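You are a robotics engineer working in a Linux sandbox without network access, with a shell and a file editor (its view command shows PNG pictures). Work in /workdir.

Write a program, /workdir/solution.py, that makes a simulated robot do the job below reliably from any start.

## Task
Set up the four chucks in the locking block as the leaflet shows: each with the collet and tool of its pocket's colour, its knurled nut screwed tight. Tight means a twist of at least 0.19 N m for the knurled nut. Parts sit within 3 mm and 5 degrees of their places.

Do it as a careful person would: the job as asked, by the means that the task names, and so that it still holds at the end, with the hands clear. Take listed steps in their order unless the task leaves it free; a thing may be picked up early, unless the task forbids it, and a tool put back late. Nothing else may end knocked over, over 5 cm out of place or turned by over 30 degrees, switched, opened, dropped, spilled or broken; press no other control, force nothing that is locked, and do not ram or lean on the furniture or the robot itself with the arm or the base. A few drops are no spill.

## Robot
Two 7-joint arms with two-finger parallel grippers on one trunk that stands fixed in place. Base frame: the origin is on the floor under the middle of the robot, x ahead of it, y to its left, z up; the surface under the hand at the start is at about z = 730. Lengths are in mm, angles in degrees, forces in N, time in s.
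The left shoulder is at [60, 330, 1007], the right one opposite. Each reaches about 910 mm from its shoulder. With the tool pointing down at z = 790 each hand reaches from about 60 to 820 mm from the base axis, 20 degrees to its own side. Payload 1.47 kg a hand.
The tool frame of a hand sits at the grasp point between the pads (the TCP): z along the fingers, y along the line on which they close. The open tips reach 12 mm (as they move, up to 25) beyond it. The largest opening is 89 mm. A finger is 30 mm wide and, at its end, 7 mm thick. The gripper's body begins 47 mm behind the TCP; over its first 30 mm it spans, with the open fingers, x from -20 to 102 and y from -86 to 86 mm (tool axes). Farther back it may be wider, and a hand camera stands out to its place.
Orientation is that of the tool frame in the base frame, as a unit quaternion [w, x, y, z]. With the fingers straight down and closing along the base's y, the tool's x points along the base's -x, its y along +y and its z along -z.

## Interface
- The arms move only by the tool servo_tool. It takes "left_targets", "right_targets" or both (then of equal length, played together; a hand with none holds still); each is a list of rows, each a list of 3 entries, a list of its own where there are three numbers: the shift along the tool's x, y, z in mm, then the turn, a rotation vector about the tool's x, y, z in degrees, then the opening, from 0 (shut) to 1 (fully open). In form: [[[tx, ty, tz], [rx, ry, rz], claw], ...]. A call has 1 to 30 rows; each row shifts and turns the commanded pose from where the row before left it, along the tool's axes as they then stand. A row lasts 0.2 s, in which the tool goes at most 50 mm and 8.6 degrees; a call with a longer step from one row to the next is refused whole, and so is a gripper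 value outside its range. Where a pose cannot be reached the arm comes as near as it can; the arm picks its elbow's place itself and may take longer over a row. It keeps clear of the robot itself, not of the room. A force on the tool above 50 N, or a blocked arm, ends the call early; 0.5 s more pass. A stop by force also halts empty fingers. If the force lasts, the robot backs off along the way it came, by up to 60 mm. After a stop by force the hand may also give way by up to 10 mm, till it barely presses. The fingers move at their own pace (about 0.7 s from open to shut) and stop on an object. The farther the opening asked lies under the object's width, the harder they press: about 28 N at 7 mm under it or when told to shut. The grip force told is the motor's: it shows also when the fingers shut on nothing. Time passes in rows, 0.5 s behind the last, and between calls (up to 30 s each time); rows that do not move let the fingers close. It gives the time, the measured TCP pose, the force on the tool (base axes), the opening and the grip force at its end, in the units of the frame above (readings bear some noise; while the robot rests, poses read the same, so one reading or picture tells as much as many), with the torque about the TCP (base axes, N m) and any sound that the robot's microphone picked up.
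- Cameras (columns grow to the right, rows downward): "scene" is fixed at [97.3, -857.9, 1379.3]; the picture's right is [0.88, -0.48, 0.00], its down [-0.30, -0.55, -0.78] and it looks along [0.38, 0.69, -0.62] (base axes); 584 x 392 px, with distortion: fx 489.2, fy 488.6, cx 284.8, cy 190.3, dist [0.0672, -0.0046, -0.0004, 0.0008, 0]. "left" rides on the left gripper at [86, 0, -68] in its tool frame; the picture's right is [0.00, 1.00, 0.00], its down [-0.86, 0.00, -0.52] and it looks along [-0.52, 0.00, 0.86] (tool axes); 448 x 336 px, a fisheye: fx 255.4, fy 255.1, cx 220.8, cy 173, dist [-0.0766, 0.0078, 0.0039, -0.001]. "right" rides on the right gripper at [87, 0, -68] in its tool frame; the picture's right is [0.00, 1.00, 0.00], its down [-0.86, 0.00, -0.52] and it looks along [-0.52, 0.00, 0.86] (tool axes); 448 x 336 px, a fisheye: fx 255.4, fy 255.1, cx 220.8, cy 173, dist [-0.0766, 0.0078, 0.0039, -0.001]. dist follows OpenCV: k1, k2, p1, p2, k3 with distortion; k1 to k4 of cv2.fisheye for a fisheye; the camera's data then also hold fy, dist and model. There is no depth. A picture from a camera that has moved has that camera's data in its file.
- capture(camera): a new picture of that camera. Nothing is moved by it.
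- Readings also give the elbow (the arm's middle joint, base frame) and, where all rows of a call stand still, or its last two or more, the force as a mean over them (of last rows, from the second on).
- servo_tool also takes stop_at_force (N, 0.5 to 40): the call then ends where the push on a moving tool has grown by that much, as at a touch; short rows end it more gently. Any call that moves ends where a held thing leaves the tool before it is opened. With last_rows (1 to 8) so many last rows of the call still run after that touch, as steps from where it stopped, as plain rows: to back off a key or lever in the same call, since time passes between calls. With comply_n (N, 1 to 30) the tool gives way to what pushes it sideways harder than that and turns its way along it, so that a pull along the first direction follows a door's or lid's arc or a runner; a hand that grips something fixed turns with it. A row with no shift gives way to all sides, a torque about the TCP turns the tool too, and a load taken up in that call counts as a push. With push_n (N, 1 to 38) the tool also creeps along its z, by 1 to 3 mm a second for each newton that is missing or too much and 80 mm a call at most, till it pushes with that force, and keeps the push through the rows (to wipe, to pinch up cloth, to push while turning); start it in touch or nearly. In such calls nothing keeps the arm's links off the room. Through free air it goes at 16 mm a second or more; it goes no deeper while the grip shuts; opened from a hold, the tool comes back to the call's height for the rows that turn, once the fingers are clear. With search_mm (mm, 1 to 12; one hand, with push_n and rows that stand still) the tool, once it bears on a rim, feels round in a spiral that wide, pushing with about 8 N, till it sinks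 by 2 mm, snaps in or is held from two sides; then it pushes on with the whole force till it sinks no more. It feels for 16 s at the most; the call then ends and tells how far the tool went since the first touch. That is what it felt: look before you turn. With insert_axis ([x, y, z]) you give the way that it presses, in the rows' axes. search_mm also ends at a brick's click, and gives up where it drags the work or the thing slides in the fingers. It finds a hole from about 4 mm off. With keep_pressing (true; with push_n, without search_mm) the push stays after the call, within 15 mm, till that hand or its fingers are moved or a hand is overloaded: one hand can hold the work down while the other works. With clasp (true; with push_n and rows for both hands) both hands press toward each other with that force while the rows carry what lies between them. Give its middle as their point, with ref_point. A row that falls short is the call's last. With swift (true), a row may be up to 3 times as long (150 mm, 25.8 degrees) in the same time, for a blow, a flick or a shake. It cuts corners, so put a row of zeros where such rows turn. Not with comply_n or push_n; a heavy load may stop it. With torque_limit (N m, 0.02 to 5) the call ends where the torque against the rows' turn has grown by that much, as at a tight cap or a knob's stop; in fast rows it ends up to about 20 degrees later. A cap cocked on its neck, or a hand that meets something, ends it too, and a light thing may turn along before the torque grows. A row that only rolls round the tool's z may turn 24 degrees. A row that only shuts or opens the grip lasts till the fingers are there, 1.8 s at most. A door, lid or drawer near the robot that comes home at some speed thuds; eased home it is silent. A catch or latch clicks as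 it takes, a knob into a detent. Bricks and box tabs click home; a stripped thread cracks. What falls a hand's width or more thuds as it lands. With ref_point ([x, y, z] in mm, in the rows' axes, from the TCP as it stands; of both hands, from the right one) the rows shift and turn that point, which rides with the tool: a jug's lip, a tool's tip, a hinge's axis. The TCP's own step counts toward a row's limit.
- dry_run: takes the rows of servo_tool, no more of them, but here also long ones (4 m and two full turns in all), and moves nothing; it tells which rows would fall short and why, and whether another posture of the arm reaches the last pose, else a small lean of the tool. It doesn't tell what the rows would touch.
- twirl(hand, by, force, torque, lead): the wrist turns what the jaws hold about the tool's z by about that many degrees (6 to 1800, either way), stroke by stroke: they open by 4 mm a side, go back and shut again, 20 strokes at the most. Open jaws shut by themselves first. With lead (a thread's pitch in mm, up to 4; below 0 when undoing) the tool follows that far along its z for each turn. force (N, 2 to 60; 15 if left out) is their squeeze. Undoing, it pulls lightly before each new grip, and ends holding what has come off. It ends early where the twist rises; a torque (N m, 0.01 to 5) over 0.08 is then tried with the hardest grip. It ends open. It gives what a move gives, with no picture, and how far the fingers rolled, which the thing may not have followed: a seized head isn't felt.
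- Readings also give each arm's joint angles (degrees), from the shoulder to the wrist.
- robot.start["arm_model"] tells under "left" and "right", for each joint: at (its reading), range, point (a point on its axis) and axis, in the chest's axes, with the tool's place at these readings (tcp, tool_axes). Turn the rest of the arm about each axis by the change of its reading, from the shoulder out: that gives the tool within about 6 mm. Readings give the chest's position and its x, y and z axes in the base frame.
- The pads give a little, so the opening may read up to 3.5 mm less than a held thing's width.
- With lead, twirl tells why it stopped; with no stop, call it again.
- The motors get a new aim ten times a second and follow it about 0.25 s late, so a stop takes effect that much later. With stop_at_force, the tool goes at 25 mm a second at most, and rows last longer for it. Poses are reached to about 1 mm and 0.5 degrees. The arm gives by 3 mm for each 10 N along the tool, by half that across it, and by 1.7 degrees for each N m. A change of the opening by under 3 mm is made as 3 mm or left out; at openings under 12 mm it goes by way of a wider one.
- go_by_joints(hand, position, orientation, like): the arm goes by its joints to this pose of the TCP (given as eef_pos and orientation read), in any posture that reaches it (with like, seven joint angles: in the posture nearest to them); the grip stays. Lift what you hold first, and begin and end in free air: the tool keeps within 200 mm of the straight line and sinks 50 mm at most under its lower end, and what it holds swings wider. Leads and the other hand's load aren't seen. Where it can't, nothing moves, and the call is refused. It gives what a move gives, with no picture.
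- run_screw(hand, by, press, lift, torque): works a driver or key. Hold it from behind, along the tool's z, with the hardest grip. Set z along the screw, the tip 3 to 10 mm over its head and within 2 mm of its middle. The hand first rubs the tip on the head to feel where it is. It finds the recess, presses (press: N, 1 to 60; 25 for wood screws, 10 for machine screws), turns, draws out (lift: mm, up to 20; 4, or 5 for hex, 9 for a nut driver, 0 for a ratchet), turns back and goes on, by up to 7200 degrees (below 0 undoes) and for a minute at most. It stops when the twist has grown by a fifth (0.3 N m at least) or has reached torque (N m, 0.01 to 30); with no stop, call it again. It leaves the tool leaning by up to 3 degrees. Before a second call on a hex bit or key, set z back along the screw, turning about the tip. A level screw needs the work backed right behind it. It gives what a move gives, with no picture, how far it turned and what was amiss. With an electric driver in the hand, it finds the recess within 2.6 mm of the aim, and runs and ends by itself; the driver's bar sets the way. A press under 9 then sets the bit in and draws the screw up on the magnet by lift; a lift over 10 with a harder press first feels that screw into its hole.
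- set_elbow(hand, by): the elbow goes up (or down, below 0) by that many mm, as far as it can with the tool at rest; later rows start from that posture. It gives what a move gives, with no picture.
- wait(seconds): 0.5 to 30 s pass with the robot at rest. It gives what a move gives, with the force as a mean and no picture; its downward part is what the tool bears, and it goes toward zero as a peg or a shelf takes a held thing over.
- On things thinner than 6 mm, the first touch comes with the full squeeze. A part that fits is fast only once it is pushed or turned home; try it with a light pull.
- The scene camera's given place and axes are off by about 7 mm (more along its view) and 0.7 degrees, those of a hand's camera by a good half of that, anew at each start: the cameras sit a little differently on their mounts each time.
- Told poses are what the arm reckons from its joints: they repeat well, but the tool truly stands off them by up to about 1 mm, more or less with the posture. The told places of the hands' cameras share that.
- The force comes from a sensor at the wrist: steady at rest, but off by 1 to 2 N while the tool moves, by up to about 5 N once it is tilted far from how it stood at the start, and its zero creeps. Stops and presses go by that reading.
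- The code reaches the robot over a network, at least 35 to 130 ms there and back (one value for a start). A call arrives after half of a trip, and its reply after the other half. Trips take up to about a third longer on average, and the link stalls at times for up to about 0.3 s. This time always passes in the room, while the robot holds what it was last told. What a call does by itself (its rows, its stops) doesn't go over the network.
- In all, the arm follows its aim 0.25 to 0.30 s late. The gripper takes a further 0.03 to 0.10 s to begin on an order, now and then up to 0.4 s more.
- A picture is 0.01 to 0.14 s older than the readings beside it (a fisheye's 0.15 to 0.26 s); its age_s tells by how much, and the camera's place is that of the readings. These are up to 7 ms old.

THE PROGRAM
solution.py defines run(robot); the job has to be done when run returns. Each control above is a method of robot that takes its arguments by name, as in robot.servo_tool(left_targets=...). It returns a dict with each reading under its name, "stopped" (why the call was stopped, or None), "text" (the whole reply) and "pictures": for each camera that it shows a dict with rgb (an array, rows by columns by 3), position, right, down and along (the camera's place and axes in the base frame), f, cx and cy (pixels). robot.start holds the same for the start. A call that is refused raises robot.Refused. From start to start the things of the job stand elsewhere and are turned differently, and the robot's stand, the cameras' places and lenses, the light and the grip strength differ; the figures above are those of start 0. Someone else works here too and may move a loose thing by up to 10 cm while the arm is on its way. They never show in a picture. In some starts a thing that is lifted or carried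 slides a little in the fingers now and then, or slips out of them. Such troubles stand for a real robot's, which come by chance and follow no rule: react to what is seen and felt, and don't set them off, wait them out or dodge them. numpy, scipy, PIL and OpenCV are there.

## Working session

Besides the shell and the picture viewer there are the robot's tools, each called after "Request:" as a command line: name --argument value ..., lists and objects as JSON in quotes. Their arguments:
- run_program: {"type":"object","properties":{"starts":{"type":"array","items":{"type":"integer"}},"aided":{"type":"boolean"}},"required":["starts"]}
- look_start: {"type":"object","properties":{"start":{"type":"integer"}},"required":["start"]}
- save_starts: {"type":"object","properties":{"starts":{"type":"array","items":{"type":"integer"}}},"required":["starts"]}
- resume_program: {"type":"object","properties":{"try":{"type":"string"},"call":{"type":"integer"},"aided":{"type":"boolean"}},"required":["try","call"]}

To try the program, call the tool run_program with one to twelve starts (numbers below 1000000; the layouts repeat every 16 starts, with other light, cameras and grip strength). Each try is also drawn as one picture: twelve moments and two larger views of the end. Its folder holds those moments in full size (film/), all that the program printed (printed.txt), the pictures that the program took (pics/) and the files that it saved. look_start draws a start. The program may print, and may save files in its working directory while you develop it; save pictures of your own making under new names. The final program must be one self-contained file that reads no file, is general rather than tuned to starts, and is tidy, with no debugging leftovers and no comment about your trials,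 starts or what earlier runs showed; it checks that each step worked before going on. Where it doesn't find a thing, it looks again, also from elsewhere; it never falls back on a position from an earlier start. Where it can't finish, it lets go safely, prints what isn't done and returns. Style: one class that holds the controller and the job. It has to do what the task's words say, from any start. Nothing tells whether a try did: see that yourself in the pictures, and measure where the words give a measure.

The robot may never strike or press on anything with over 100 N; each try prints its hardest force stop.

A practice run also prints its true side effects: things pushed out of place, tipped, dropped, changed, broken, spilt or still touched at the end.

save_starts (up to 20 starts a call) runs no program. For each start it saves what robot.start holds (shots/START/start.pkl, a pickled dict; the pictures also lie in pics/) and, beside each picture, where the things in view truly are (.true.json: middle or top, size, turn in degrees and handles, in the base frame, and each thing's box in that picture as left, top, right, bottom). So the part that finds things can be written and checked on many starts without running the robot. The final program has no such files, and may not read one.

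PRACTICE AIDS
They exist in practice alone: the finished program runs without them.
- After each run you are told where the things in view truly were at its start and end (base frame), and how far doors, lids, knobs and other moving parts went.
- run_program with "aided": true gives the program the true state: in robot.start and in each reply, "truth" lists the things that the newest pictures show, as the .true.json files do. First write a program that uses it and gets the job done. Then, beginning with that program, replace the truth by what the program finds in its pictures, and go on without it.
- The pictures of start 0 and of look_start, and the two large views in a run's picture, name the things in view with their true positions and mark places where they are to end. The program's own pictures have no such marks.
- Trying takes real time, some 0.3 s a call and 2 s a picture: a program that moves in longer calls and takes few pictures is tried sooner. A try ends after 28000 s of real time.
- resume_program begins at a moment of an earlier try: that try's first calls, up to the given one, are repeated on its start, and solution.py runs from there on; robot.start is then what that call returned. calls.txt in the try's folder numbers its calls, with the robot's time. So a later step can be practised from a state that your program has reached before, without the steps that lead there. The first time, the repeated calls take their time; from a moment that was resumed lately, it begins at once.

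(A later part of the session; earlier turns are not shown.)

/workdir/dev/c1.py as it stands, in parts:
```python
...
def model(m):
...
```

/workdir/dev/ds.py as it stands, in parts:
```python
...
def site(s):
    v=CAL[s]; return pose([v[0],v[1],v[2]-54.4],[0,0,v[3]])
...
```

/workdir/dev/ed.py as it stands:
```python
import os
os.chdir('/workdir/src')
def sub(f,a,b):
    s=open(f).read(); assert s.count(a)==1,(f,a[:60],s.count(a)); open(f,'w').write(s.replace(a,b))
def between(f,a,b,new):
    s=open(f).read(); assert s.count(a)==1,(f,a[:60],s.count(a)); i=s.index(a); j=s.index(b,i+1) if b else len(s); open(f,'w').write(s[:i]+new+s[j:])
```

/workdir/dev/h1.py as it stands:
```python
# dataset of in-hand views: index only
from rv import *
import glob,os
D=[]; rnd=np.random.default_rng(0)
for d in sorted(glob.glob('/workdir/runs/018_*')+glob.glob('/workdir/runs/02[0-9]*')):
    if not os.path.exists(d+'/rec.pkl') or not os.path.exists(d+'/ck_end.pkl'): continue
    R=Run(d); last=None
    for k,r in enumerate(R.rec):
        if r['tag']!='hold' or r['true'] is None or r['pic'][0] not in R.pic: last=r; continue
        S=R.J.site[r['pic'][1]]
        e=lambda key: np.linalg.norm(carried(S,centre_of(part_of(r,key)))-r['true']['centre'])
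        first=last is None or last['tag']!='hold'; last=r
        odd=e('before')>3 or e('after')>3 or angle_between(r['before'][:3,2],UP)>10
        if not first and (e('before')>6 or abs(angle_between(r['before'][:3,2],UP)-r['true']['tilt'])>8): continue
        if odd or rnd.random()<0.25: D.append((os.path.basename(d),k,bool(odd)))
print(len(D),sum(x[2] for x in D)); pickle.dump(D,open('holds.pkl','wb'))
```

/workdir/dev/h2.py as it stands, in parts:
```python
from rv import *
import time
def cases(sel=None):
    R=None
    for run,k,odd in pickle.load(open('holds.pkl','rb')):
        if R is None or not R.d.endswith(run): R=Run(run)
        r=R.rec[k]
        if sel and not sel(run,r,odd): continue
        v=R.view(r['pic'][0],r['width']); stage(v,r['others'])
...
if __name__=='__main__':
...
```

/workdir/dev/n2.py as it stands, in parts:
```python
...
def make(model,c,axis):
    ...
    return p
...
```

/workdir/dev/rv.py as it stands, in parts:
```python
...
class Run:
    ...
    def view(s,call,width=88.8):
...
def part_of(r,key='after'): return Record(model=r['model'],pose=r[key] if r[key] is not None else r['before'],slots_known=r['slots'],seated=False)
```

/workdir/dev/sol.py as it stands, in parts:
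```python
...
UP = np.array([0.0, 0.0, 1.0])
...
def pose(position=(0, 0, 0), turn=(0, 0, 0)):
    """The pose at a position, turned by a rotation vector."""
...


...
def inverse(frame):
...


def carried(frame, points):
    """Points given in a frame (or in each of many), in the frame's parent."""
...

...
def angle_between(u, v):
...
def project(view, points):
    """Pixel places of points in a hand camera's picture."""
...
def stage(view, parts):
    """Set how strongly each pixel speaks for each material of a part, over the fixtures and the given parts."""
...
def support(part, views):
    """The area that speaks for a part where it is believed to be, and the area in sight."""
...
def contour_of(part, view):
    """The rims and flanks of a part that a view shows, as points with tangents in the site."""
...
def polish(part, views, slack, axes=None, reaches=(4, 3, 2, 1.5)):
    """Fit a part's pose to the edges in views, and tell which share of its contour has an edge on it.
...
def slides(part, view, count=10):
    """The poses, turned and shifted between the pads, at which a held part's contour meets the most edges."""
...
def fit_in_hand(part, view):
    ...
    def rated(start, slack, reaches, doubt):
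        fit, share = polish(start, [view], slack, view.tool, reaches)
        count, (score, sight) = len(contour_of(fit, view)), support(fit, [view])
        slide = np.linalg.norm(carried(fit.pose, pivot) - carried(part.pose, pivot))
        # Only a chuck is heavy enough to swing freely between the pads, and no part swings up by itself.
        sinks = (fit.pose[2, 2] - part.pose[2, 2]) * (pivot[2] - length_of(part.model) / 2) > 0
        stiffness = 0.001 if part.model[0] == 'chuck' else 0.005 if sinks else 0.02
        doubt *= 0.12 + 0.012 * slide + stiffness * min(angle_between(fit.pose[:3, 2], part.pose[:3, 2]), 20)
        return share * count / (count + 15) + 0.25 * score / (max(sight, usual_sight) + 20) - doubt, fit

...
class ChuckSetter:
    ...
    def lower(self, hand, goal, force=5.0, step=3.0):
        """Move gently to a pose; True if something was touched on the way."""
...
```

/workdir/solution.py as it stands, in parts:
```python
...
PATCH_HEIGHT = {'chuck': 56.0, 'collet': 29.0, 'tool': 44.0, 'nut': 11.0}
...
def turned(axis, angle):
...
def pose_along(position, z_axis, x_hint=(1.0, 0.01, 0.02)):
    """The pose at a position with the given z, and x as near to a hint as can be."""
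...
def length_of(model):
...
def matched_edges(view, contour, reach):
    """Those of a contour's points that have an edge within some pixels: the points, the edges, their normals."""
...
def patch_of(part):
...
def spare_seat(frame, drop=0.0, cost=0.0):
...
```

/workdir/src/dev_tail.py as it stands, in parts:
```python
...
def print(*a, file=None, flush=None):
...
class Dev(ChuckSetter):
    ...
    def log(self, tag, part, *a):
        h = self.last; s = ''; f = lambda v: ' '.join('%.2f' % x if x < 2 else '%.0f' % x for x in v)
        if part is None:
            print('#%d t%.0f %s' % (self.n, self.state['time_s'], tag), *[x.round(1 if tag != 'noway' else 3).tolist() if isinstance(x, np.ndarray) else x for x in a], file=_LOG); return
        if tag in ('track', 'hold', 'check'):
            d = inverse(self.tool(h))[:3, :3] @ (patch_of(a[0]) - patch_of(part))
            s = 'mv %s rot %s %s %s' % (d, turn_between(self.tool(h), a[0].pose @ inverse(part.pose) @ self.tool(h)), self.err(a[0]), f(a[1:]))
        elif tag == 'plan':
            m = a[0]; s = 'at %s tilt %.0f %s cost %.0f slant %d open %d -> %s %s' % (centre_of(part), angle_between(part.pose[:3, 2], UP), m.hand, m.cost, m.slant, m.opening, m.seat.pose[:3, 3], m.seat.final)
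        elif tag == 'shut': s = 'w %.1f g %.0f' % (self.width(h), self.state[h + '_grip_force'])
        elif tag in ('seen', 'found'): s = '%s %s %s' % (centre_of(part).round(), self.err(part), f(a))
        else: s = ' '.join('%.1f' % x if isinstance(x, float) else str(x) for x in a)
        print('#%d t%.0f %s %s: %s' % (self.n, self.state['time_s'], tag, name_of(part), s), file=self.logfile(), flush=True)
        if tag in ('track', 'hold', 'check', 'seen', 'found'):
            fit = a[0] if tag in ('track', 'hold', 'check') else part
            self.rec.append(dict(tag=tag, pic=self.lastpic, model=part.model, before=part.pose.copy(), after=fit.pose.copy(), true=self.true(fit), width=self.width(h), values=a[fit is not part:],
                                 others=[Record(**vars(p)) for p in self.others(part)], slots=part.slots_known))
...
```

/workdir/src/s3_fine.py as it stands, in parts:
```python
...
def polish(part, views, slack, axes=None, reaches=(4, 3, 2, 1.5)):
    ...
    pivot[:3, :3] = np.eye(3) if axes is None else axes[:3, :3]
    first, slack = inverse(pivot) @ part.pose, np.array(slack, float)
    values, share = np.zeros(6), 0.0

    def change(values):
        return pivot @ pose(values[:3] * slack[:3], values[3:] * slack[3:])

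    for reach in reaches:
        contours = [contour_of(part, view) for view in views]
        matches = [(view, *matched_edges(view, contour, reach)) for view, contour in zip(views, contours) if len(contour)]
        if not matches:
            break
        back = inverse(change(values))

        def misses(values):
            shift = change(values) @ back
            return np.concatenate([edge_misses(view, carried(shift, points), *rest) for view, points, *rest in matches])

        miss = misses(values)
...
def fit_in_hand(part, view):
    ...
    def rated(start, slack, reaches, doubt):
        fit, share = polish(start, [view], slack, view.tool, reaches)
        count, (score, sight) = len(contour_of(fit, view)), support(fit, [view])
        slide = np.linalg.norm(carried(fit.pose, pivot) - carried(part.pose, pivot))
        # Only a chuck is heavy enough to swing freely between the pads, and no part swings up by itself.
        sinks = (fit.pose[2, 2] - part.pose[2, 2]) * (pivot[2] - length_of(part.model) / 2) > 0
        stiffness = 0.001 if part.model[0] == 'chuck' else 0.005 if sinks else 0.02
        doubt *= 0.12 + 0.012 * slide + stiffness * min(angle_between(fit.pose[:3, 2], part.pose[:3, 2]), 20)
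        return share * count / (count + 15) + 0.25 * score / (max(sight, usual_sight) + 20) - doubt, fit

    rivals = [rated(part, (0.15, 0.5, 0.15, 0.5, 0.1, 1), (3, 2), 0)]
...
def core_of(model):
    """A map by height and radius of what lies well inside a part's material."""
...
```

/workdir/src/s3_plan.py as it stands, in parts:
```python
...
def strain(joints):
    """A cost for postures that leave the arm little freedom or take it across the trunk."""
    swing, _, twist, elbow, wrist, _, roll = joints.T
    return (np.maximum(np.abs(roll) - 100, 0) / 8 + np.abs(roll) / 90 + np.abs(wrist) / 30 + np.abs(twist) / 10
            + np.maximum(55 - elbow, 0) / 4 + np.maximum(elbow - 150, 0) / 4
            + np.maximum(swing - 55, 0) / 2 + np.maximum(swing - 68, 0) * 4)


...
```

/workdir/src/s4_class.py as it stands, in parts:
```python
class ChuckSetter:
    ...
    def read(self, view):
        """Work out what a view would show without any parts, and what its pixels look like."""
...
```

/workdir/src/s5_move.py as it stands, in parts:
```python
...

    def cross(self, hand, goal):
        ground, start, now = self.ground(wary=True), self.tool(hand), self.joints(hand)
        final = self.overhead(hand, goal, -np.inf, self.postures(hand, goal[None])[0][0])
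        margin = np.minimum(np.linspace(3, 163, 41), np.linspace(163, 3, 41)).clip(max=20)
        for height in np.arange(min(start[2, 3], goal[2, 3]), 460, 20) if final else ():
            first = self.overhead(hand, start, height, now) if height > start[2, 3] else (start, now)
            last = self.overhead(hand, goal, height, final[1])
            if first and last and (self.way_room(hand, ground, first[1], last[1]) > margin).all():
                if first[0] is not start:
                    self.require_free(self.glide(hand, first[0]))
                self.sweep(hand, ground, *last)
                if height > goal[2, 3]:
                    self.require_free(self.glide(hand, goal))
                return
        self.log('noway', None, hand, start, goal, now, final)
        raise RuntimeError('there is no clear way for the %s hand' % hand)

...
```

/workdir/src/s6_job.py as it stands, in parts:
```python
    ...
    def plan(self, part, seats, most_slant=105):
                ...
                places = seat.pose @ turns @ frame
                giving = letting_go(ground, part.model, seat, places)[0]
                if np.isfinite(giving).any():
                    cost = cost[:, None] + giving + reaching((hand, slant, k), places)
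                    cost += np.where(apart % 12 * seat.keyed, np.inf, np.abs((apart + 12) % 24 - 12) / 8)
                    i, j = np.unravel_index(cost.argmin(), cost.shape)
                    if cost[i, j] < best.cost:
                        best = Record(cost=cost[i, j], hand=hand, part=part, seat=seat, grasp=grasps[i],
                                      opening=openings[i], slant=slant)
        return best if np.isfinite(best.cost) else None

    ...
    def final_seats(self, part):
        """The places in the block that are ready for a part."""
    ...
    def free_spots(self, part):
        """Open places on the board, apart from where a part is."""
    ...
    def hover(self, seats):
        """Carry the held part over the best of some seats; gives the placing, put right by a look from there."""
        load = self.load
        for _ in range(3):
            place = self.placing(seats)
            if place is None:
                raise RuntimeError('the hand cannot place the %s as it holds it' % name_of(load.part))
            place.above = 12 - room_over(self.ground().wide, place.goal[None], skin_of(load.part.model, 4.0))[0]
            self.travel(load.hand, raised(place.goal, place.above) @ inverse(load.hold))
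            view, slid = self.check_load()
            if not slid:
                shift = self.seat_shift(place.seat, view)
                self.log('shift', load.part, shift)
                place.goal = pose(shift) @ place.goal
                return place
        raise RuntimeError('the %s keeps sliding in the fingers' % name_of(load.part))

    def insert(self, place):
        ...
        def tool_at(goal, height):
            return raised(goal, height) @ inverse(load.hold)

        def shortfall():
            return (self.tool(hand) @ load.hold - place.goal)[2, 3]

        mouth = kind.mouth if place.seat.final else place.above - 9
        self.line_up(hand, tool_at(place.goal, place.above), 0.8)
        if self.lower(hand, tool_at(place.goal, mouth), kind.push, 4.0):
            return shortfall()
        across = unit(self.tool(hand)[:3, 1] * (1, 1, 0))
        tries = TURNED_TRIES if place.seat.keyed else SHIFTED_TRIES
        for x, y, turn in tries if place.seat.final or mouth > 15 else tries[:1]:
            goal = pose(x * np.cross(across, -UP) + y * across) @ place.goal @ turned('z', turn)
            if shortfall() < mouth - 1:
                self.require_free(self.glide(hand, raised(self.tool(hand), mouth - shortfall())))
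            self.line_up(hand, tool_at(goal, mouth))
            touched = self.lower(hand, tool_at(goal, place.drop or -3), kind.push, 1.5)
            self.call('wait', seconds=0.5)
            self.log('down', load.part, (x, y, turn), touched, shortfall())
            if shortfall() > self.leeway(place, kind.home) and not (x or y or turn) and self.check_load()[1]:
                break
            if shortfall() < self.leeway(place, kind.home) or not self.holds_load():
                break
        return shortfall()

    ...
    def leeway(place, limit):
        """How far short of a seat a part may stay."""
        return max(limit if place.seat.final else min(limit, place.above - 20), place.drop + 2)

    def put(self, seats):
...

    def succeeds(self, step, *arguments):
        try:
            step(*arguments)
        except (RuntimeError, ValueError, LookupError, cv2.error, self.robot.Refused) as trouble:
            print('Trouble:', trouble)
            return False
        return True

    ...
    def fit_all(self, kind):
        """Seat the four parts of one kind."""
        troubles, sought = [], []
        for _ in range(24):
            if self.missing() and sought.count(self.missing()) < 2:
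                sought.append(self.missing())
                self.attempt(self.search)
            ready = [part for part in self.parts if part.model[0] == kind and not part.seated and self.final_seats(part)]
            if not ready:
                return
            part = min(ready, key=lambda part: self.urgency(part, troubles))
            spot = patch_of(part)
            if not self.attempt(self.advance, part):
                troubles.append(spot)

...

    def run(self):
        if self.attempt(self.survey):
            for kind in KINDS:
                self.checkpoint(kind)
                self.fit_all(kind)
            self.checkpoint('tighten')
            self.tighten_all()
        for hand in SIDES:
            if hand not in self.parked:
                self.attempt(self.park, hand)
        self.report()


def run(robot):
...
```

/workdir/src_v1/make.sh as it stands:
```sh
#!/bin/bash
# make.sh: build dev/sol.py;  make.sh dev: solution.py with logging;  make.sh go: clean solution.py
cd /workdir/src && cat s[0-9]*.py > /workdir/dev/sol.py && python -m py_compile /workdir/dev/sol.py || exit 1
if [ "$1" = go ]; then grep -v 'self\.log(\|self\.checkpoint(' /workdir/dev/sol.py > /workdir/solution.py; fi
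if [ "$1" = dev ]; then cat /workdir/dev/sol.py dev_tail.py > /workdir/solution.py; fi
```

View /workdir/dev/t.png

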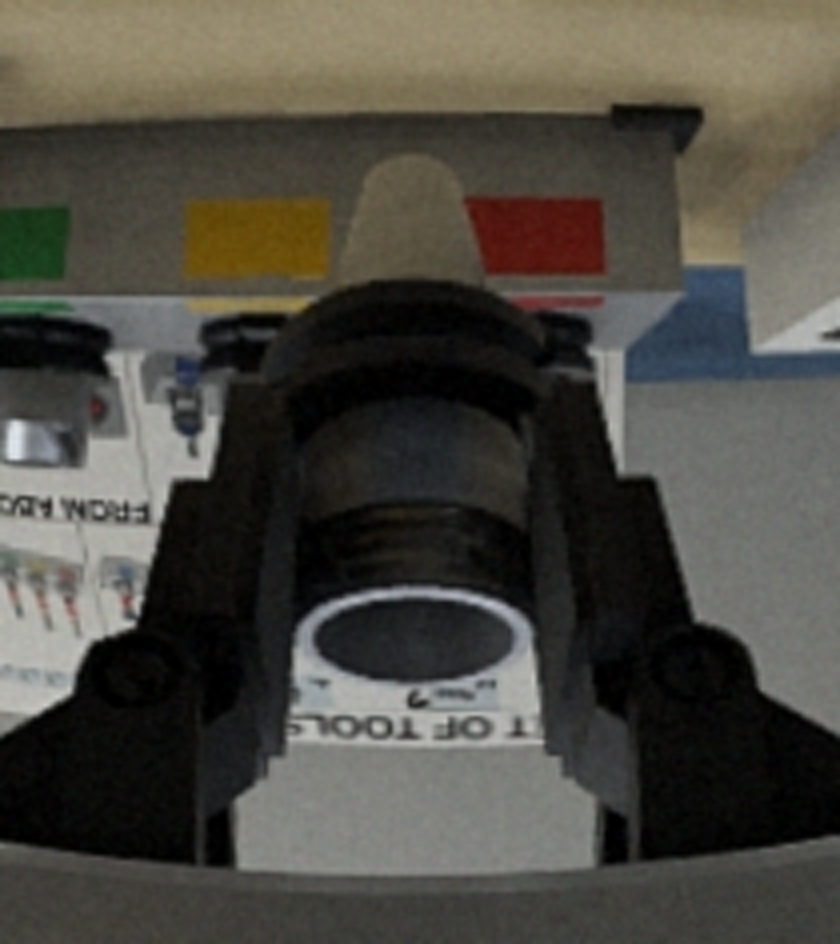

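```bash
cd /workdir/dev; export OMP_NUM_THREADS=1; python h1.py; (python h2.py 0 > o0.txt & python h2.py 1 > o1.txt; wait); grep -c BAD o0.txt o1.txt; tail -qn1 o0.txt o1.txt; cat o0.txt o1.txt | grep BAD | sort > before.txt
cat > p.py <<'E'
from ed import *
sub('s3_fine.py',"""        return share * count / (count + 15) + 0.25 * score / (max(sight, usual_sight) + 20) - doubt, fit
""","""        return share * max(count - 10, 0) / (count + 5) + 0.25 * score / (max(sight, usual_sight) + 20) - doubt, fit
""")
sub('s3_plan.py',"""            + np.maximum(55 - elbow, 0) / 4 + np.maximum(elbow - 150, 0) / 4
""","""            + np.maximum(55 - elbow, 0) / 4 + np.maximum(elbow - 150, 0) / 4 + np.maximum(elbow - 165, 0) * 4
""")
sub('s6_job.py',"""        if self.lower(hand, tool_at(place.goal, mouth), kind.push, 4.0):
            return shortfall()
""","""        if self.lower(hand, tool_at(place.goal, mouth), kind.push, 4.0):
            if place.seat.keyed or shortfall() > mouth + 20:
                return shortfall()
            mouth = shortfall() + 3
""")
sub('s6_job.py',"""        return max(limit if place.seat.final else min(limit, place.above - 20), place.drop + 2)
""","""        if place.seat.final:
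            return max(limit, place.drop + 2)
        return max(min(limit, place.above - 20), place.drop + 5)
""")
sub('s6_job.py',"""        for _ in range(3):
            place = self.hover(seats)
""","""        for _ in range(2):
            place = self.hover(seats)
""")
E
python p.py; ../src/make.sh;  (python h2.py 0 > o0.txt & python h2.py 1 > o1.txt; wait); tail -qn1 o0.txt o1.txt; cat o0.txt o1.txt | grep BAD | sort > after.txt; wc -l before.txt after.txt; diff before.txt after.txt; cat after.txt | cut -c1-170
```

```text
320 111
o0.txt:4
o1.txt:4
mean [1.58 1.02 2.91] median [1.36 0.41 1.54] 160 70.88830161094666
mean [1.4  0.6  2.94] median [1.25 0.39 1.52] 160 74.80033874511719
mean [1.58 1.02 2.91] median [1.36 0.41 1.54] 160 88.5339126586914
mean [1.41 0.6  2.94] median [1.25 0.36 1.52] 160 90.76146864891052
   8 before.txt
   8 after.txt
  16 total
BAD 020_start7 471 ('tool', 0) before [1.8 1.2 4.8] -1 after [1.8 1.1 4.8] -0.9 0.71
BAD 022_start4 295 ('chuck', None) before [-16.8  -2.6  20. ] 55 after [-5.1 -1.4 -5.9] -1.6 0.51
BAD 023_start13 243 ('chuck', None) before [ 3.5  0.6 -1.4] -4 after [ 3.6  0.4 -1.5] -3.7 0.66
BAD 023_start21 1010 ('tool', 0) before [2.8 0.8 2.4] -2 after [2.7 0.9 2.4] -2.0 0.72
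BAD 024_start23 1094 ('tool', 0) before [ 1.8 -1.1 -0.1] 0 after [-3.9 -1.1 -4. ] -15.8 0.98
BAD 024_start23 310 ('chuck', None) before [14.8  0.4 25.1] 58 after [14.8  0.5 25.1] 58.1 0.08
BAD 024_start25 348 ('chuck', None) before [-1.5 -1.4  5.7] 10 after [ 0.5 -4.2 -2.2] -2.1 0.45
BAD 024_start25 354 ('chuck', None) before [ 0.   0.5 -4.7] -3 after [-0.   0.5 -4.7] -3.0 0.48
```

```bash
cd /workdir/dev; cat > g2.py <<'E'
from rv import *
R=Run('024_start23'); ims=[]
for c in (1094,981,977):
    r=[r for r in R.rec if r['pic'][0]==c and r['tag']=='hold'][0]
    v=R.view(c,r['width']); p=part_of(r,'before'); stage(v,r['others'])
    S=R.J.site[v.hand]; tc=carried(inverse(S),np.array(r['true']['centre'],float)); print(r['true'])
    for s in [p]+slides(p,v,10):
        f,sh=polish(s,[v],(1,.5,1.5,.5,2,2),v.tool,(6,3,2)); px=project(v,contour_of(f,v)[:,:3])
        print(np.round(carried(f.pose,UP*46.2)-tc,1),round(angle_between(f.pose[:3,2],UP)),round(sh,2),len(px),len(np.unique(px//3,axis=0)),np.round(support(f,[v])))
E
OMP_NUM_THREADS=1 python g2.py
```

```text
{'name': 'twist drill', 'centre': [570.0, 111.0, 818.0], 'size': [6.0, 6.0, 92.0], 'yaw': -97.0, 'tilt': 48, 'foot_top_z': [784.0, 851.0]}
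[ 1.7 -1.   0.2] 46 0.51 8 8 [10. 52.]
[-3.8 -1.1 -3.9] 32 0.97 34 2 [-2. 10.]
[ -0.3  -1.1 -15.8] 31 0.6 31 6 [ 6. 25.]
[ -1.3  -1.2 -11.2] 32 0.33 3 3 [-0. 11.]
[ -2.   -1.  -13.8] 39 0.48 20 12 [ 3. 49.]
[ -1.3  -1.2 -18. ] 38 0.47 27 15 [ 7. 45.]
[-4.5 -1.2 -3.6] 36 0.33 9 6 [-1. 22.]
[ -0.5  -1.1 -16.3] 32 0.87 23 7 [ 7. 24.]
[ -1.8  -1.1 -11.5] 35 0.45 11 8 [ 1. 24.]
[ -4.5  -1.2 -11.3] 47 0.34 8 7 [ 7. 64.]
[ -4.7  -1.2 -13. ] 47 0.61 8 7 [ 6. 68.]
{'name': 'twist drill', 'centre': [638.0, 142.0, 898.0], 'size': [6.0, 6.0, 92.0], 'yaw': -74.0, 'tilt': 2, 'foot_top_z': [852.0, 944.0]}
[ 3.4  1.6 13.3] 3 0.58 29 16 [-47.  99.]
[7.6 3.9 1.3] 16 0.33 52 35 [-76. 204.]
[11.3  6.1 14.6] 15 0.28 47 32 [-72. 196.]
[ 9.7  5.4 10.8] 15 0.27 47 33 [-70. 194.]
[9.2 4.7 5.3] 15 0.32 52 37 [-82. 206.]
[10.   5.1  8.2] 14 0.35 51 35 [-71. 191.]
[11.9  6.5 17.9] 15 0.27 47 34 [-74. 192.]
[15.2  8.4  1.1] 5 0.27 64 38 [-61. 155.]
[15.4  8.8  4.7] 7 0.28 62 38 [-65. 169.]
[7.4 3.6 2.7] 10 0.4 51 31 [-85. 172.]
[8.  4.1 5.8] 10 0.32 50 33 [-89. 171.]
{'name': 'twist drill', 'centre': [679.0, -275.0, 824.0], 'size': [6.0, 6.0, 92.0], 'yaw': -90.0, 'tilt': 0, 'foot_top_z': [778.0, 870.0]}
[0.9 0.3 0.8] 1 0.65 29 18 [ 37. 101.]
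[ -3.4   0.2 -10.5] 7 0.73 37 22 [ 26. 107.]
[-2.1  0.2 -6.8] 6 0.73 36 21 [ 34. 107.]
[1.8 0.2 1.3] 4 0.73 34 20 [23. 95.]
[-0.   0.2 -3.7] 4 0.67 35 21 [ 27. 103.]
[3.6 0.2 5.2] 3 0.7 32 18 [23. 92.]
[  0.1   0.3 -13. ] 1 0.7 39 22 [-20. 100.]
[-3.   0.1 -4. ] 10 0.6 36 25 [ 34. 111.]
[ -2.9   0.4 -15.8] 2 0.56 39 21 [  5. 112.]
[-3.2  0.4 -8.8] 1 0.59 31 17 [ 40. 103.]
[ 1.7  0.2 -1. ] 2 0.57 33 19 [17. 96.]
```

```bash
cd /workdir/dev; export OMP_NUM_THREADS=1
cat > p.py <<'E'
from ed import *
sub('s3_fine.py',"""        return share * max(count - 10, 0) / (count + 5) + 0.25 * score / (max(sight, usual_sight) + 20) - doubt, fit
""","""        return share * spread / (spread + 9) + 0.25 * score / (max(sight, usual_sight) + 20) - doubt, fit
""")
sub('s3_fine.py',"""        count, (score, sight) = len(contour_of(fit, view)), support(fit, [view])
""","""        spread = len(np.unique(project(view, contour_of(fit, view)[:, :3]) // 3, axis=0))
        score, sight = support(fit, [view])
""")
E
python p.py; ../src/make.sh;  (python h2.py 0 > o0.txt & python h2.py 1 > o1.txt; wait); tail -qn1 o0.txt o1.txt; cat o0.txt o1.txt | grep BAD | sort > after.txt; wc -l before.txt after.txt; diff before.txt after.txt; awk 'length>120 {print FILENAME": "FNR": "$0}' ../src/s[0-9]*.py; python -m pyflakes ../dev/sol.py; python -m pycodestyle --version; python -m flake8 --version; python -m pylint --version
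```

```text
mean [1.56 0.93 2.91] median [1.36 0.41 1.54] 160 88.90090870857239
mean [1.4  0.6  2.94] median [1.25 0.39 1.52] 160 88.91747570037842
   8 before.txt
   7 after.txt
  15 total
5d4
< BAD 024_start23 1094 ('tool', 0) before [ 1.8 -1.1 -0.1] 0 after [-3.9 -1.1 -4. ] -15.8 0.98
../src/s3_fine.py: 57:         matches = [(view, *matched_edges(view, contour, reach)) for view, contour in zip(views, contours) if len(contour)]
../src/s3_fine.py: 113:     frame = pose_along(patch_of(part) - PATCH_HEIGHT[part.model[0]] * axis, axis, part.pose[:3, 0] + 0.01 * part.pose[:3, 1])
../src/s3_fine.py: 222:         if core_of(second.model)[(z + 2.5).astype(int).clip(0, 100), (np.hypot(x, y) + 0.5).astype(int).clip(0, 30)].sum() > 5:
../src/s4_class.py: 179:         return [rivals[k] for k in np.argsort([-score for score, _ in supports]) if supports[k][0] > 0.25 * supports[k][1]]
../src/s6_job.py: 115:         return [spare_seat(pose(spot + length_of(part.model) * UP) @ turned('y', 180)) for spot in self.free_spots(part)]
../src/s6_job.py: 492:             ready = [part for part in self.parts if part.model[0] == kind and not part.seated and self.final_seats(part)]
python3.13: No module named pyflakes
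python3.13: No module named pycodestyle
python3.13: No module named flake8
python3.13: No module named pylint
```

```bash
cd /workdir/dev; cat > p.py <<'E'
from ed import *
sub('s3_fine.py',"""        contours = [contour_of(part, view) for view in views]
        matches = [(view, *matched_edges(view, contour, reach)) for view, contour in zip(views, contours) if len(contour)]
""","""        contours = [contour_of(part, view) for view in views]
        matches = [(view, *matched_edges(view, shown, reach)) for view, shown in zip(views, contours) if len(shown)]
""")
sub('s3_fine.py',"""    frame = pose_along(patch_of(part) - PATCH_HEIGHT[part.model[0]] * axis, axis, part.pose[:3, 0] + 0.01 * part.pose[:3, 1])
""","""    frame = pose_along(patch_of(part) - PATCH_HEIGHT[part.model[0]] * axis, axis, part.pose[:3, :2] @ (1, 0.01))
""")
sub('s3_fine.py',"""        if core_of(second.model)[(z + 2.5).astype(int).clip(0, 100), (np.hypot(x, y) + 0.5).astype(int).clip(0, 30)].sum() > 5:
""","""        rows, columns = (z + 2.5).astype(int).clip(0, 100), (np.hypot(x, y) + 0.5).astype(int).clip(0, 30)
        if core_of(second.model)[rows, columns].sum() > 5:
""")
sub('s4_class.py',"""        return [rivals[k] for k in np.argsort([-score for score, _ in supports]) if supports[k][0] > 0.25 * supports[k][1]]
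""","""        order = np.argsort([-score for score, _ in supports])
        return [rivals[k] for k in order if supports[k][0] > 0.25 * supports[k][1]]
""")
sub('s6_job.py',"""        return [spare_seat(pose(spot + length_of(part.model) * UP) @ turned('y', 180)) for spot in self.free_spots(part)]
""","""        return [spare_seat(pose(spot + length_of(part.model) * UP, (0, 180, 0))) for spot in self.free_spots(part)]
""")
sub('s6_job.py',"""            ready = [part for part in self.parts if part.model[0] == kind and not part.seated and self.final_seats(part)]
""","""            ready = [part for part in self.parts
                     if part.model[0] == kind and not part.seated and self.final_seats(part)]
""")
sub('s6_job.py',"""                                      opening=openings[i], slant=slant)
""","""                                      opening=openings[i])
""")
sub('dev_tail.py',"m.cost, m.slant, m.opening","m.cost, angle_between(-m.grasp[:3, 2], part.pose[:3, 2]), m.opening")
sub('s6_job.py',"""            touched = self.lower(hand, tool_at(goal, place.drop or -3), kind.push, 1.5)
""","""            self.lower(hand, tool_at(goal, place.drop or -3), kind.push, 1.5)
""")
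sub('s6_job.py',"(x, y, turn), touched, shortfall())","(x, y, turn), shortfall())")
E
python p.py; ../src/make.sh go; cat > lint.py <<'E'
import ast,sys,re,collections
src=open('/workdir/solution.py').read(); T=ast.parse(src)
for i,l in enumerate(src.split('\n'),1):
    if len(l)>120 or l!=l.rstrip(): print('line',i,len(l))
loads=collections.Counter(n.id for n in ast.walk(T) if isinstance(n,ast.Name) and isinstance(n.ctx,ast.Load))
attrs=collections.Counter(n.attr for n in ast.walk(T) if isinstance(n,ast.Attribute) and isinstance(n.ctx,ast.Load))
for n in T.body:
    if isinstance(n,(ast.FunctionDef,ast.ClassDef)) and not loads[n.name]: print('unused',n.name)
    if isinstance(n,ast.Assign):
        for t in ast.walk(n.targets[0]):
            if isinstance(t,ast.Name) and not loads[t.id]: print('unused',t.id)
    if isinstance(n,(ast.Import,ast.ImportFrom)):
        for a in n.names:
            if not loads[a.asname or a.name]: print('unused import',a.name)
for f in ast.walk(T):
    if isinstance(f,ast.ClassDef):
        for m in f.body:
            if isinstance(m,ast.FunctionDef) and not attrs[m.name] and m.name!='__init__': print('unused method',m.name)
    if isinstance(f,ast.FunctionDef):
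        L={n.id for n in ast.walk(f) if isinstance(n,ast.Name) and isinstance(n.ctx,ast.Load)}
        S={n.id for n in ast.walk(f) if isinstance(n,ast.Name) and isinstance(n.ctx,ast.Store)}|{a.arg for a in f.args.args}
        for s in S-L-{'_','self'}: print('unused local',f.name,s)
        if not ast.get_docstring(f) and f.end_lineno-f.lineno>5: print('no doc',f.name,f.end_lineno-f.lineno)
    if isinstance(f,ast.Attribute) and isinstance(f.ctx,ast.Store) and not attrs[f.attr]: print('unused attr',f.attr)
    if isinstance(f,ast.Call) and getattr(f.func,'id','')=='Record':
        for k in f.keywords:
            if k.arg and not attrs[k.arg]: print('unused field',k.arg)
print(len(src.split('\n')),'lines')
E
python lint.py
```

```text
unused run
no doc rated 9
no doc __init__ 19
no doc cross 14
no doc succeeds 6
no doc run 8
1965 lines
```

```bash
cd /workdir/dev; cat > p.py <<'E'
from ed import *
sub('s5_move.py',"""    def cross(self, hand, goal):
""","""    def cross(self, hand, goal):
        \"\"\"Move a hand up to the lowest height at which its way is clear, over to a pose, and down to it.\"\"\"
""")
sub('s6_job.py',"""    def succeeds(self, step, *arguments):
""","""    def succeeds(self, step, *arguments):
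        \"\"\"Take a step; if it fails, say why and give False.\"\"\"
""")
sub('s6_job.py',"""    def run(self):
""","""    def run(self):
        \"\"\"Do the whole job, and end with both hands clear of it.\"\"\"
""")
E
python p.py; ../src/make.sh go; python lint.py; python -m py_compile ../solution.py
nproc; free -g
```

```text
unused run
no doc rated 9
no doc __init__ 19
1968 lines
2
               total        used        free      shared  buff/cache   available
Mem:               3           0           3           0           0           3
Swap:              0           0           0
```

Request:
run_program --starts '[100,101,102,103,104,105,106,107]'

```text
start 100: the program ran to its end; ended at 1981 s after 1114 calls; force stops 0; side effects: none; picture: runs/025_start100/film.png
truly, at the start (base frame, mm): collet chuck middle [591.0, 85.0, 788.0], turned 148.0 degrees; red collet middle [377.0, 228.0, 759.0], turned 158.0 degrees; twist drill middle [529.0, -275.0, 788.0], turned -90.0 degrees; collet chuck middle [518.0, 429.0, 788.0], turned 146.0 degrees; yellow collet middle [404.0, 418.0, 759.0], turned -153.0 degrees; reamer middle [529.0, -325.0, 789.0], turned -90.0 degrees; collet chuck middle [587.0, 186.0, 788.0], turned 154.0 degrees; green collet middle [350.0, 73.0, 759.0], turned -87.0 degrees; edge finder middle [529.0, -225.0, 781.0], turned -90.0 degrees; collet chuck middle [664.0, 417.0, 752.0], turned 92.0 degrees; blue collet middle [302.0, 324.0, 759.0], turned -13.0 degrees; spot drill middle [529.0, -175.0, 783.0], turned -90.0 degrees; knurled nut middle [368.0, -100.0, 753.0], turned -112.0 degrees; knurled nut middle [439.0, -173.0, 753.0], turned -105.0 degrees; knurled nut middle [340.0, -11.0, 753.0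], turned -29.0 degrees; knurled nut middle [595.0, -345.0, 753.0], turned 150.0 degrees
truly, at the end (base frame, mm): collet chuck middle [489.0, 67.0, 794.0], turned 91.0 degrees; red collet middle [489.0, 142.0, 835.0], turned 143.0 degrees; twist drill middle [538.0, 120.0, 745.0], turned -173.0 degrees; collet chuck middle [489.0, -7.0, 794.0], turned 92.0 degrees; yellow collet middle [489.0, 68.0, 835.0], turned -102.0 degrees; reamer middle [489.0, 68.0, 865.0], turned -61.0 degrees; collet chuck middle [489.0, -82.0, 794.0], turned 89.0 degrees; green collet middle [489.0, -7.0, 835.0], turned -88.0 degrees; edge finder middle [489.0, -7.0, 857.0], turned -74.0 degrees; collet chuck middle [489.0, 142.0, 794.0], turned -90.0 degrees; spot drill middle [489.0, -82.0, 859.0], turned -76.0 degrees; knurled nut middle [489.0, -7.0, 841.0], turned -113.0 degrees; knurled nut middle [489.0, -82.0, 841.0], turned -159.0 degrees; knurled nut middle [489.0, 67.0, 841.0], turned -29.0 degrees; knurled nut middle [595.0, -345.0, 753.0], turned 150.0 degrees
Trouble: a move ended early: stopped (right hand): the held thing left the tool; the commanded pose is now the measured one
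Trouble: no hand can get at the red tool
Not done: the red pocket lacks its tool, nut.

start 101: the program ran to its end; ended at 2229 s after 1478 calls; force stops 0; side effects: chuck on the floor; picture: runs/025_start101/film.png
truly, at the start (base frame, mm): collet chuck middle [456.0, 295.0, 788.0], turned 177.0 degrees; red collet middle [641.0, 273.0, 759.0], turned 119.0 degrees; twist drill middle [679.0, -225.0, 788.0], turned -90.0 degrees; collet chuck middle [753.0, 436.0, 788.0], turned -159.0 degrees; yellow collet middle [450.0, 26.0, 759.0], turned 39.0 degrees; reamer middle [679.0, -275.0, 789.0], turned -90.0 degrees; collet chuck middle [497.0, 103.0, 788.0], turned 74.0 degrees; green collet middle [551.0, 99.0, 759.0], turned 90.0 degrees; edge finder middle [679.0, -175.0, 781.0], turned -90.0 degrees; collet chuck middle [433.0, 475.0, 776.0], turned 143.0 degrees; blue collet middle [751.0, 351.0, 759.0], turned -142.0 degrees; spot drill middle [679.0, -125.0, 783.0], turned -90.0 degrees; knurled nut middle [530.0, 37.0, 753.0], turned -105.0 degrees; knurled nut middle [746.0, 41.0, 753.0], turned -165.0 degrees; knurled nut middle [751.0, -183.0, 753.0], turned -159.0 degrees; knurled nut middle [595.0, -271.0, 753.0], turned -112.0 degrees
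truly, at the end (base frame, mm): collet chuck middle [441.0, 631.0, 21.0], turned 140.0 degrees; red collet middle [639.0, 193.0, 835.0], turned 23.0 degrees; twist drill middle [639.0, 193.0, 864.0], turned -60.0 degrees; collet chuck middle [639.0, 117.0, 794.0], turned -89.0 degrees; yellow collet middle [639.0, 117.0, 835.0], turned 38.0 degrees; reamer middle [640.0, 117.0, 865.0], turned -62.0 degrees; collet chuck middle [639.0, 192.0, 794.0], turned 90.0 degrees; green collet middle [551.0, 99.0, 759.0], turned 90.0 degrees; edge finder middle [679.0, -175.0, 781.0], turned -90.0 degrees; collet chuck middle [639.0, -33.0, 794.0], turned 90.0 degrees; blue collet middle [639.0, -33.0, 835.0], turned -176.0 degrees; spot drill middle [639.0, -33.0, 859.0], turned -77.0 degrees; knurled nut middle [639.0, 192.0, 841.0], turned -121.0 degrees; knurled nut middle [639.0, 117.0, 841.0], turned -166.0 degrees; knurled nut middle [639.0, -33.0, 841.0], turned -144.0 degrees; knurled nut middle [595.0, -271.0, 753.0], turned -112.0 degrees
Trouble: a move ended early: stopped (left hand): the held thing left the tool; the commanded pose is now the measured one
Trouble: the chuck does not go into its place
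Trouble: the chuck does not go into its place
Trouble: a move ended early: stopped in row 5 (right hand): the held thing left the tool; the commanded pose is now the measured one
Not done: the green pocket lacks its chuck, collet, tool, nut.

start 102: the program ran to its end; ended at 1341 s after 753 calls; force stops 0; side effects: none; picture: runs/025_start102/film.png
truly, at the start (base frame, mm): collet chuck middle [646.0, 268.0, 788.0], turned 161.0 degrees; red collet middle [358.0, 173.0, 759.0], turned -151.0 degrees; twist drill middle [579.0, -425.0, 788.0], turned -90.0 degrees; collet chuck middle [659.0, 175.0, 788.0], turned -117.0 degrees; yellow collet middle [464.0, -9.0, 759.0], turned 57.0 degrees; reamer middle [579.0, -475.0, 789.0], turned -90.0 degrees; collet chuck middle [643.0, -78.0, 788.0], turned -28.0 degrees; green collet middle [417.0, 265.0, 759.0], turned -12.0 degrees; edge finder middle [579.0, -375.0, 781.0], turned -90.0 degrees; collet chuck middle [621.0, 68.0, 788.0], turned -177.0 degrees; blue collet middle [360.0, -118.0, 759.0], turned -179.0 degrees; spot drill middle [579.0, -325.0, 783.0], turned -90.0 degrees; knurled nut middle [414.0, -312.0, 753.0], turned 131.0 degrees; knurled nut middle [677.0, -464.0, 750.0], turned -130.0 degrees; knurled nut middle [342.0, -515.0, 748.0], turned -151.0 degrees; knurled nut middle [522.0, -496.0, 753.0], turned -158.0 degrees
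truly, at the end (base frame, mm): collet chuck middle [539.0, -158.0, 794.0], turned 89.0 degrees; red collet middle [539.0, -8.0, 835.0], turned -149.0 degrees; twist drill middle [539.0, -8.0, 864.0], turned -62.0 degrees; collet chuck middle [539.0, -8.0, 794.0], turned -90.0 degrees; yellow collet middle [539.0, -83.0, 835.0], turned 41.0 degrees; reamer middle [540.0, -83.0, 865.0], turned -62.0 degrees; collet chuck middle [539.0, -233.0, 794.0], turned -88.0 degrees; green collet middle [540.0, -158.0, 835.0], turned -44.0 degrees; edge finder middle [540.0, -158.0, 857.0], turned -78.0 degrees; collet chuck middle [539.0, -83.0, 794.0], turned -91.0 degrees; blue collet middle [540.0, -233.0, 835.0], turned 166.0 degrees; spot drill middle [540.0, -232.0, 859.0], turned -89.0 degrees; knurled nut middle [539.0, -233.0, 841.0], turned 146.0 degrees; knurled nut middle [539.0, -83.0, 841.0], turned -107.0 degrees; knurled nut middle [539.0, -8.0, 841.0], turned 40.0 degrees; knurled nut middle [539.0, -158.0, 841.0], turned -142.0 degrees
All four chucks are set up and their nuts are tight.

start 103: the program ran to its end; ended at 2108 s after 1287 calls; force stops 0; side effects: none; picture: runs/025_start103/film.png
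truly, at the start (base frame, mm): collet chuck middle [742.0, 327.0, 788.0], turned 10.0 degrees; red collet middle [428.0, 370.0, 741.0], turned 144.0 degrees; twist drill middle [679.0, -275.0, 788.0], turned -90.0 degrees; collet chuck middle [706.0, 426.0, 788.0], turned -142.0 degrees; yellow collet middle [531.0, 254.0, 759.0], turned 28.0 degrees; reamer middle [679.0, -325.0, 789.0], turned -90.0 degrees; collet chuck middle [589.0, 275.0, 791.0], turned -90.0 degrees; green collet middle [544.0, 440.0, 747.0], turned 115.0 degrees; edge finder middle [679.0, -225.0, 781.0], turned -90.0 degrees; collet chuck middle [747.0, 35.0, 788.0], turned -118.0 degrees; blue collet middle [556.0, -20.0, 759.0], turned 145.0 degrees; spot drill middle [679.0, -175.0, 783.0], turned -90.0 degrees; knurled nut middle [451.0, 32.0, 753.0], turned 55.0 degrees; knurled nut middle [492.0, -94.0, 753.0], turned 45.0 degrees; knurled nut middle [759.0, -310.0, 753.0], turned 161.0 degrees; knurled nut middle [579.0, -256.0, 753.0], turned -26.0 degrees
truly, at the end (base frame, mm): collet chuck middle [640.0, 142.0, 794.0], turned 90.0 degrees; red collet middle [640.0, 142.0, 835.0], turned 9.0 degrees; twist drill middle [685.0, 124.0, 748.0], turned -93.0 degrees; collet chuck middle [639.0, 67.0, 794.0], turned -89.0 degrees; yellow collet middle [640.0, 67.0, 835.0], turned 10.0 degrees; reamer middle [640.0, 67.0, 865.0], turned -58.0 degrees; collet chuck middle [640.0, -82.0, 794.0], turned -88.0 degrees; green collet middle [640.0, -7.0, 835.0], turned 83.0 degrees; edge finder middle [640.0, -7.0, 857.0], turned -74.0 degrees; collet chuck middle [640.0, -7.0, 794.0], turned -88.0 degrees; blue collet middle [640.0, -82.0, 835.0], turned 41.0 degrees; spot drill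 middle [640.0, -82.0, 859.0], turned -90.0 degrees; knurled nut middle [640.0, -7.0, 841.0], turned 52.0 degrees; knurled nut middle [640.0, -82.0, 841.0], turned 47.0 degrees; knurled nut middle [759.0, -310.0, 753.0], turned 161.0 degrees; knurled nut middle [639.0, 67.0, 841.0], turned 3.0 degrees
Trouble: the chuck does not go into its place
Trouble: the chuck has left the fingers
Trouble: a move ended early: stopped (right hand): the held thing left the tool; the commanded pose is now the measured one
Trouble: no hand can get at the red tool
Trouble: no hand can get at the red tool
Not done: the red pocket lacks its tool, nut.

start 104: the program ran to its end; ended at 1479 s after 785 calls; force stops 0; side effects: none; picture: runs/025_start104/film.png
truly, at the start (base frame, mm): collet chuck middle [469.0, 376.0, 788.0], turned 78.0 degrees; red collet middle [602.0, 90.0, 759.0], turned 72.0 degrees; twist drill middle [529.0, -325.0, 788.0], turned -90.0 degrees; collet chuck middle [414.0, 144.0, 763.0], turned 150.0 degrees; yellow collet middle [562.0, -32.0, 759.0], turned 25.0 degrees; reamer middle [529.0, -375.0, 789.0], turned -90.0 degrees; collet chuck middle [404.0, 28.0, 788.0], turned -107.0 degrees; green collet middle [371.0, 348.0, 759.0], turned -169.0 degrees; edge finder middle [529.0, -275.0, 781.0], turned -90.0 degrees; collet chuck middle [667.0, 467.0, 751.0], turned 120.0 degrees; blue collet middle [387.0, 255.0, 759.0], turned 153.0 degrees; spot drill middle [529.0, -225.0, 783.0], turned -90.0 degrees; knurled nut middle [337.0, -127.0, 753.0], turned 11.0 degrees; knurled nut middle [345.0, -238.0, 753.0], turned 63.0 degrees; knurled nut middle [467.0, -259.0, 753.0], turned 115.0 degrees; knurled nut middle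 [338.0, -407.0, 753.0], turned -162.0 degrees
truly, at the end (base frame, mm): collet chuck middle [489.0, -133.0, 794.0], turned 92.0 degrees; red collet middle [488.0, 92.0, 835.0], turned 73.0 degrees; twist drill middle [488.0, 92.0, 864.0], turned -47.0 degrees; collet chuck middle [489.0, 92.0, 794.0], turned 91.0 degrees; reamer middle [489.0, 18.0, 865.0], turned -60.0 degrees; collet chuck middle [489.0, 17.0, 794.0], turned -88.0 degrees; edge finder middle [489.0, -57.0, 857.0], turned -75.0 degrees; collet chuck middle [489.0, -58.0, 794.0], turned -88.0 degrees; blue collet middle [489.0, -133.0, 835.0], turned 18.0 degrees; spot drill middle [489.0, -133.0, 859.0], turned -88.0 degrees; knurled nut middle [489.0, -58.0, 841.0], turned 13.0 degrees; knurled nut middle [489.0, -133.0, 841.0], turned 65.0 degrees; knurled nut middle [489.0, 92.0, 841.0], turned 136.0 degrees; knurled nut middle [489.0, 17.0, 841.0], turned -98.0 degrees
Trouble: a move ended early: stopped in row 6 (left hand): the held thing left the tool; the commanded pose is now the measured one
All four chucks are set up and their nuts are tight.

start 105: the program ran to its end; ended at 1316 s after 738 calls; force stops 0; side effects: none; picture: runs/025_start105/film.png
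truly, at the start (base frame, mm): collet chuck middle [516.0, 24.0, 788.0], turned -41.0 degrees; red collet middle [458.0, -45.0, 759.0], turned 119.0 degrees; twist drill middle [679.0, -375.0, 788.0], turned -90.0 degrees; collet chuck middle [759.0, 260.0, 788.0], turned -45.0 degrees; yellow collet middle [691.0, 345.0, 747.0], turned -152.0 degrees; reamer middle [679.0, -425.0, 789.0], turned -90.0 degrees; collet chuck middle [549.0, 319.0, 788.0], turned -117.0 degrees; green collet middle [434.0, 151.0, 747.0], turned -25.0 degrees; edge finder middle [679.0, -325.0, 781.0], turned -90.0 degrees; collet chuck middle [719.0, 47.0, 788.0], turned -94.0 degrees; blue collet middle [528.0, 184.0, 759.0], turned -50.0 degrees; spot drill middle [679.0, -275.0, 783.0], turned -90.0 degrees; knurled nut middle [543.0, -107.0, 753.0], turned 143.0 degrees; knurled nut middle [506.0, -412.0, 753.0], turned -150.0 degrees; knurled nut middle [596.0, -478.0, 750.0], turned -25.0 degrees; knurled nut middle [454.0, -243.0, 753.0], turned 150.0 degrees
truly, at the end (base frame, mm): collet chuck middle [639.0, -183.0, 794.0], turned -91.0 degrees; red collet middle [639.0, 42.0, 835.0], turned 130.0 degrees; twist drill middle [639.0, 42.0, 864.0], turned -60.0 degrees; collet chuck middle [639.0, -108.0, 794.0], turned -90.0 degrees; yellow collet middle [639.0, -33.0, 835.0], turned -159.0 degrees; reamer middle [639.0, -33.0, 865.0], turned -78.0 degrees; collet chuck middle [639.0, 42.0, 794.0], turned -88.0 degrees; green collet middle [639.0, -108.0, 835.0], turned -38.0 degrees; edge finder middle [639.0, -109.0, 857.0], turned -76.0 degrees; collet chuck middle [639.0, -33.0, 794.0], turned -91.0 degrees; blue collet middle [639.0, -183.0, 835.0], turned -39.0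 degrees; spot drill middle [638.0, -184.0, 859.0], turned -93.0 degrees; knurled nut middle [639.0, -108.0, 841.0], turned 82.0 degrees; knurled nut middle [639.0, -33.0, 841.0], turned -130.0 degrees; knurled nut middle [639.0, 42.0, 841.0], turned 76.0 degrees; knurled nut middle [639.0, -183.0, 841.0], turned 148.0 degrees
All four chucks are set up and their nuts are tight.

start 106: the program ran to its end; ended at 1391 s after 769 calls; force stops 0; side effects: none; picture: runs/025_start106/film.png
truly, at the start (base frame, mm): collet chuck middle [424.0, 15.0, 788.0], turned -70.0 degrees; red collet middle [533.0, 270.0, 759.0], turned -103.0 degrees; twist drill middle [579.0, -425.0, 788.0], turned -90.0 degrees; collet chuck middle [628.0, 292.0, 776.0], turned -11.0 degrees; yellow collet middle [460.0, -103.0, 759.0], turned 94.0 degrees; reamer middle [579.0, -475.0, 789.0], turned -90.0 degrees; collet chuck middle [645.0, 22.0, 788.0], turned -141.0 degrees; green collet middle [370.0, 271.0, 759.0], turned 100.0 degrees; edge finder middle [579.0, -375.0, 781.0], turned -90.0 degrees; collet chuck middle [657.0, 202.0, 788.0], turned 144.0 degrees; blue collet middle [649.0, -71.0, 759.0], turned 119.0 degrees; spot drill middle [579.0, -325.0, 783.0], turned -90.0 degrees; knurled nut middle [444.0, -514.0, 753.0], turned -147.0 degrees; knurled nut middle [378.0, -127.0, 753.0], turned 119.0 degrees; knurled nut middle [666.0, -387.0, 753.0], turned -116.0 degrees; knurled nut middle [384.0, -331.0, 753.0], turned -162.0 degrees
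truly, at the end (base frame, mm): collet chuck middle [539.0, -83.0, 794.0], turned -91.0 degrees; red collet middle [539.0, -8.0, 835.0], turned -65.0 degrees; twist drill middle [539.0, -8.0, 864.0], turned -61.0 degrees; collet chuck middle [539.0, -8.0, 794.0], turned -88.0 degrees; yellow collet middle [539.0, -83.0, 835.0], turned 60.0 degrees; reamer middle [539.0, -82.0, 865.0], turned -62.0 degrees; collet chuck middle [539.0, -233.0, 794.0], turned -88.0 degrees; green collet middle [540.0, -158.0, 835.0], turned 69.0 degrees; edge finder middle [540.0, -158.0, 857.0], turned -75.0 degrees; collet chuck middle [539.0, -158.0, 794.0], turned 92.0 degrees; blue collet middle [539.0, -233.0, 835.0], turned 125.0 degrees; spot drill middle [539.0, -232.0, 859.0], turned -75.0 degrees; knurled nut middle [539.0, -83.0, 841.0], turned -119.0 degrees; knurled nut middle [539.0, -158.0, 841.0], turned 118.0 degrees; knurled nut middle [539.0, -8.0, 841.0], turned -105.0 degrees; knurled nut middle [539.0, -233.0, 841.0], turned -161.0 degrees
Trouble: the blue collet is no longer where it was
All four chucks are set up and their nuts are tight.

start 107: the program ran to its end; ended at 1360 s after 766 calls; force stops 0; side effects: none; picture: runs/025_start107/film.png
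truly, at the start (base frame, mm): collet chuck middle [439.0, 410.0, 791.0], turned -90.0 degrees; red collet middle [306.0, 93.0, 759.0], turned -174.0 degrees; twist drill middle [529.0, -225.0, 788.0], turned -90.0 degrees; collet chuck middle [479.0, 500.0, 754.0], turned -169.0 degrees; yellow collet middle [279.0, 210.0, 741.0], turned 73.0 degrees; reamer middle [529.0, -275.0, 789.0], turned -90.0 degrees; collet chuck middle [450.0, 490.0, 776.0], turned -76.0 degrees; green collet middle [381.0, 189.0, 759.0], turned 55.0 degrees; edge finder middle [529.0, -175.0, 781.0], turned -90.0 degrees; collet chuck middle [608.0, 361.0, 788.0], turned 67.0 degrees; blue collet middle [379.0, 72.0, 759.0], turned -109.0 degrees; spot drill middle [529.0, -125.0, 783.0], turned -90.0 degrees; knurled nut middle [602.0, -116.0, 753.0], turned 173.0 degrees; knurled nut middle [459.0, -182.0, 753.0], turned -49.0 degrees; knurled nut middle [352.0, -138.0, 753.0], turned -21.0 degrees; knurled nut middle [287.0, -287.0, 748.0], turned -167.0 degrees
truly, at the end (base frame, mm): collet chuck middle [489.0, 117.0, 794.0], turned -90.0 degrees; red collet middle [489.0, 193.0, 835.0], turned -159.0 degrees; twist drill middle [489.0, 193.0, 864.0], turned -63.0 degrees; collet chuck middle [489.0, -33.0, 794.0], turned 92.0 degrees; yellow collet middle [489.0, 117.0, 835.0], turned -42.0 degrees; reamer middle [489.0, 118.0, 865.0], turned -61.0 degrees; collet chuck middle [489.0, 42.0, 794.0], turned -88.0 degrees; green collet middle [489.0, 42.0, 835.0], turned 69.0 degrees; edge finder middle [489.0, 42.0, 857.0], turned -75.0 degrees; collet chuck middle [489.0, 192.0, 794.0], turned 89.0 degrees; blue collet middle [489.0, -32.0, 835.0], turned -112.0 degrees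; spot drill middle [488.0, -32.0, 859.0], turned -90.0 degrees; knurled nut middle [489.0, 192.0, 841.0], turned 173.0 degrees; knurled nut middle [489.0, -33.0, 841.0], turned -49.0 degrees; knurled nut middle [489.0, 42.0, 841.0], turned -19.0 degrees; knurled nut middle [489.0, 117.0, 841.0], turned 163.0 degrees
All four chucks are set up and their nuts are tight.
```

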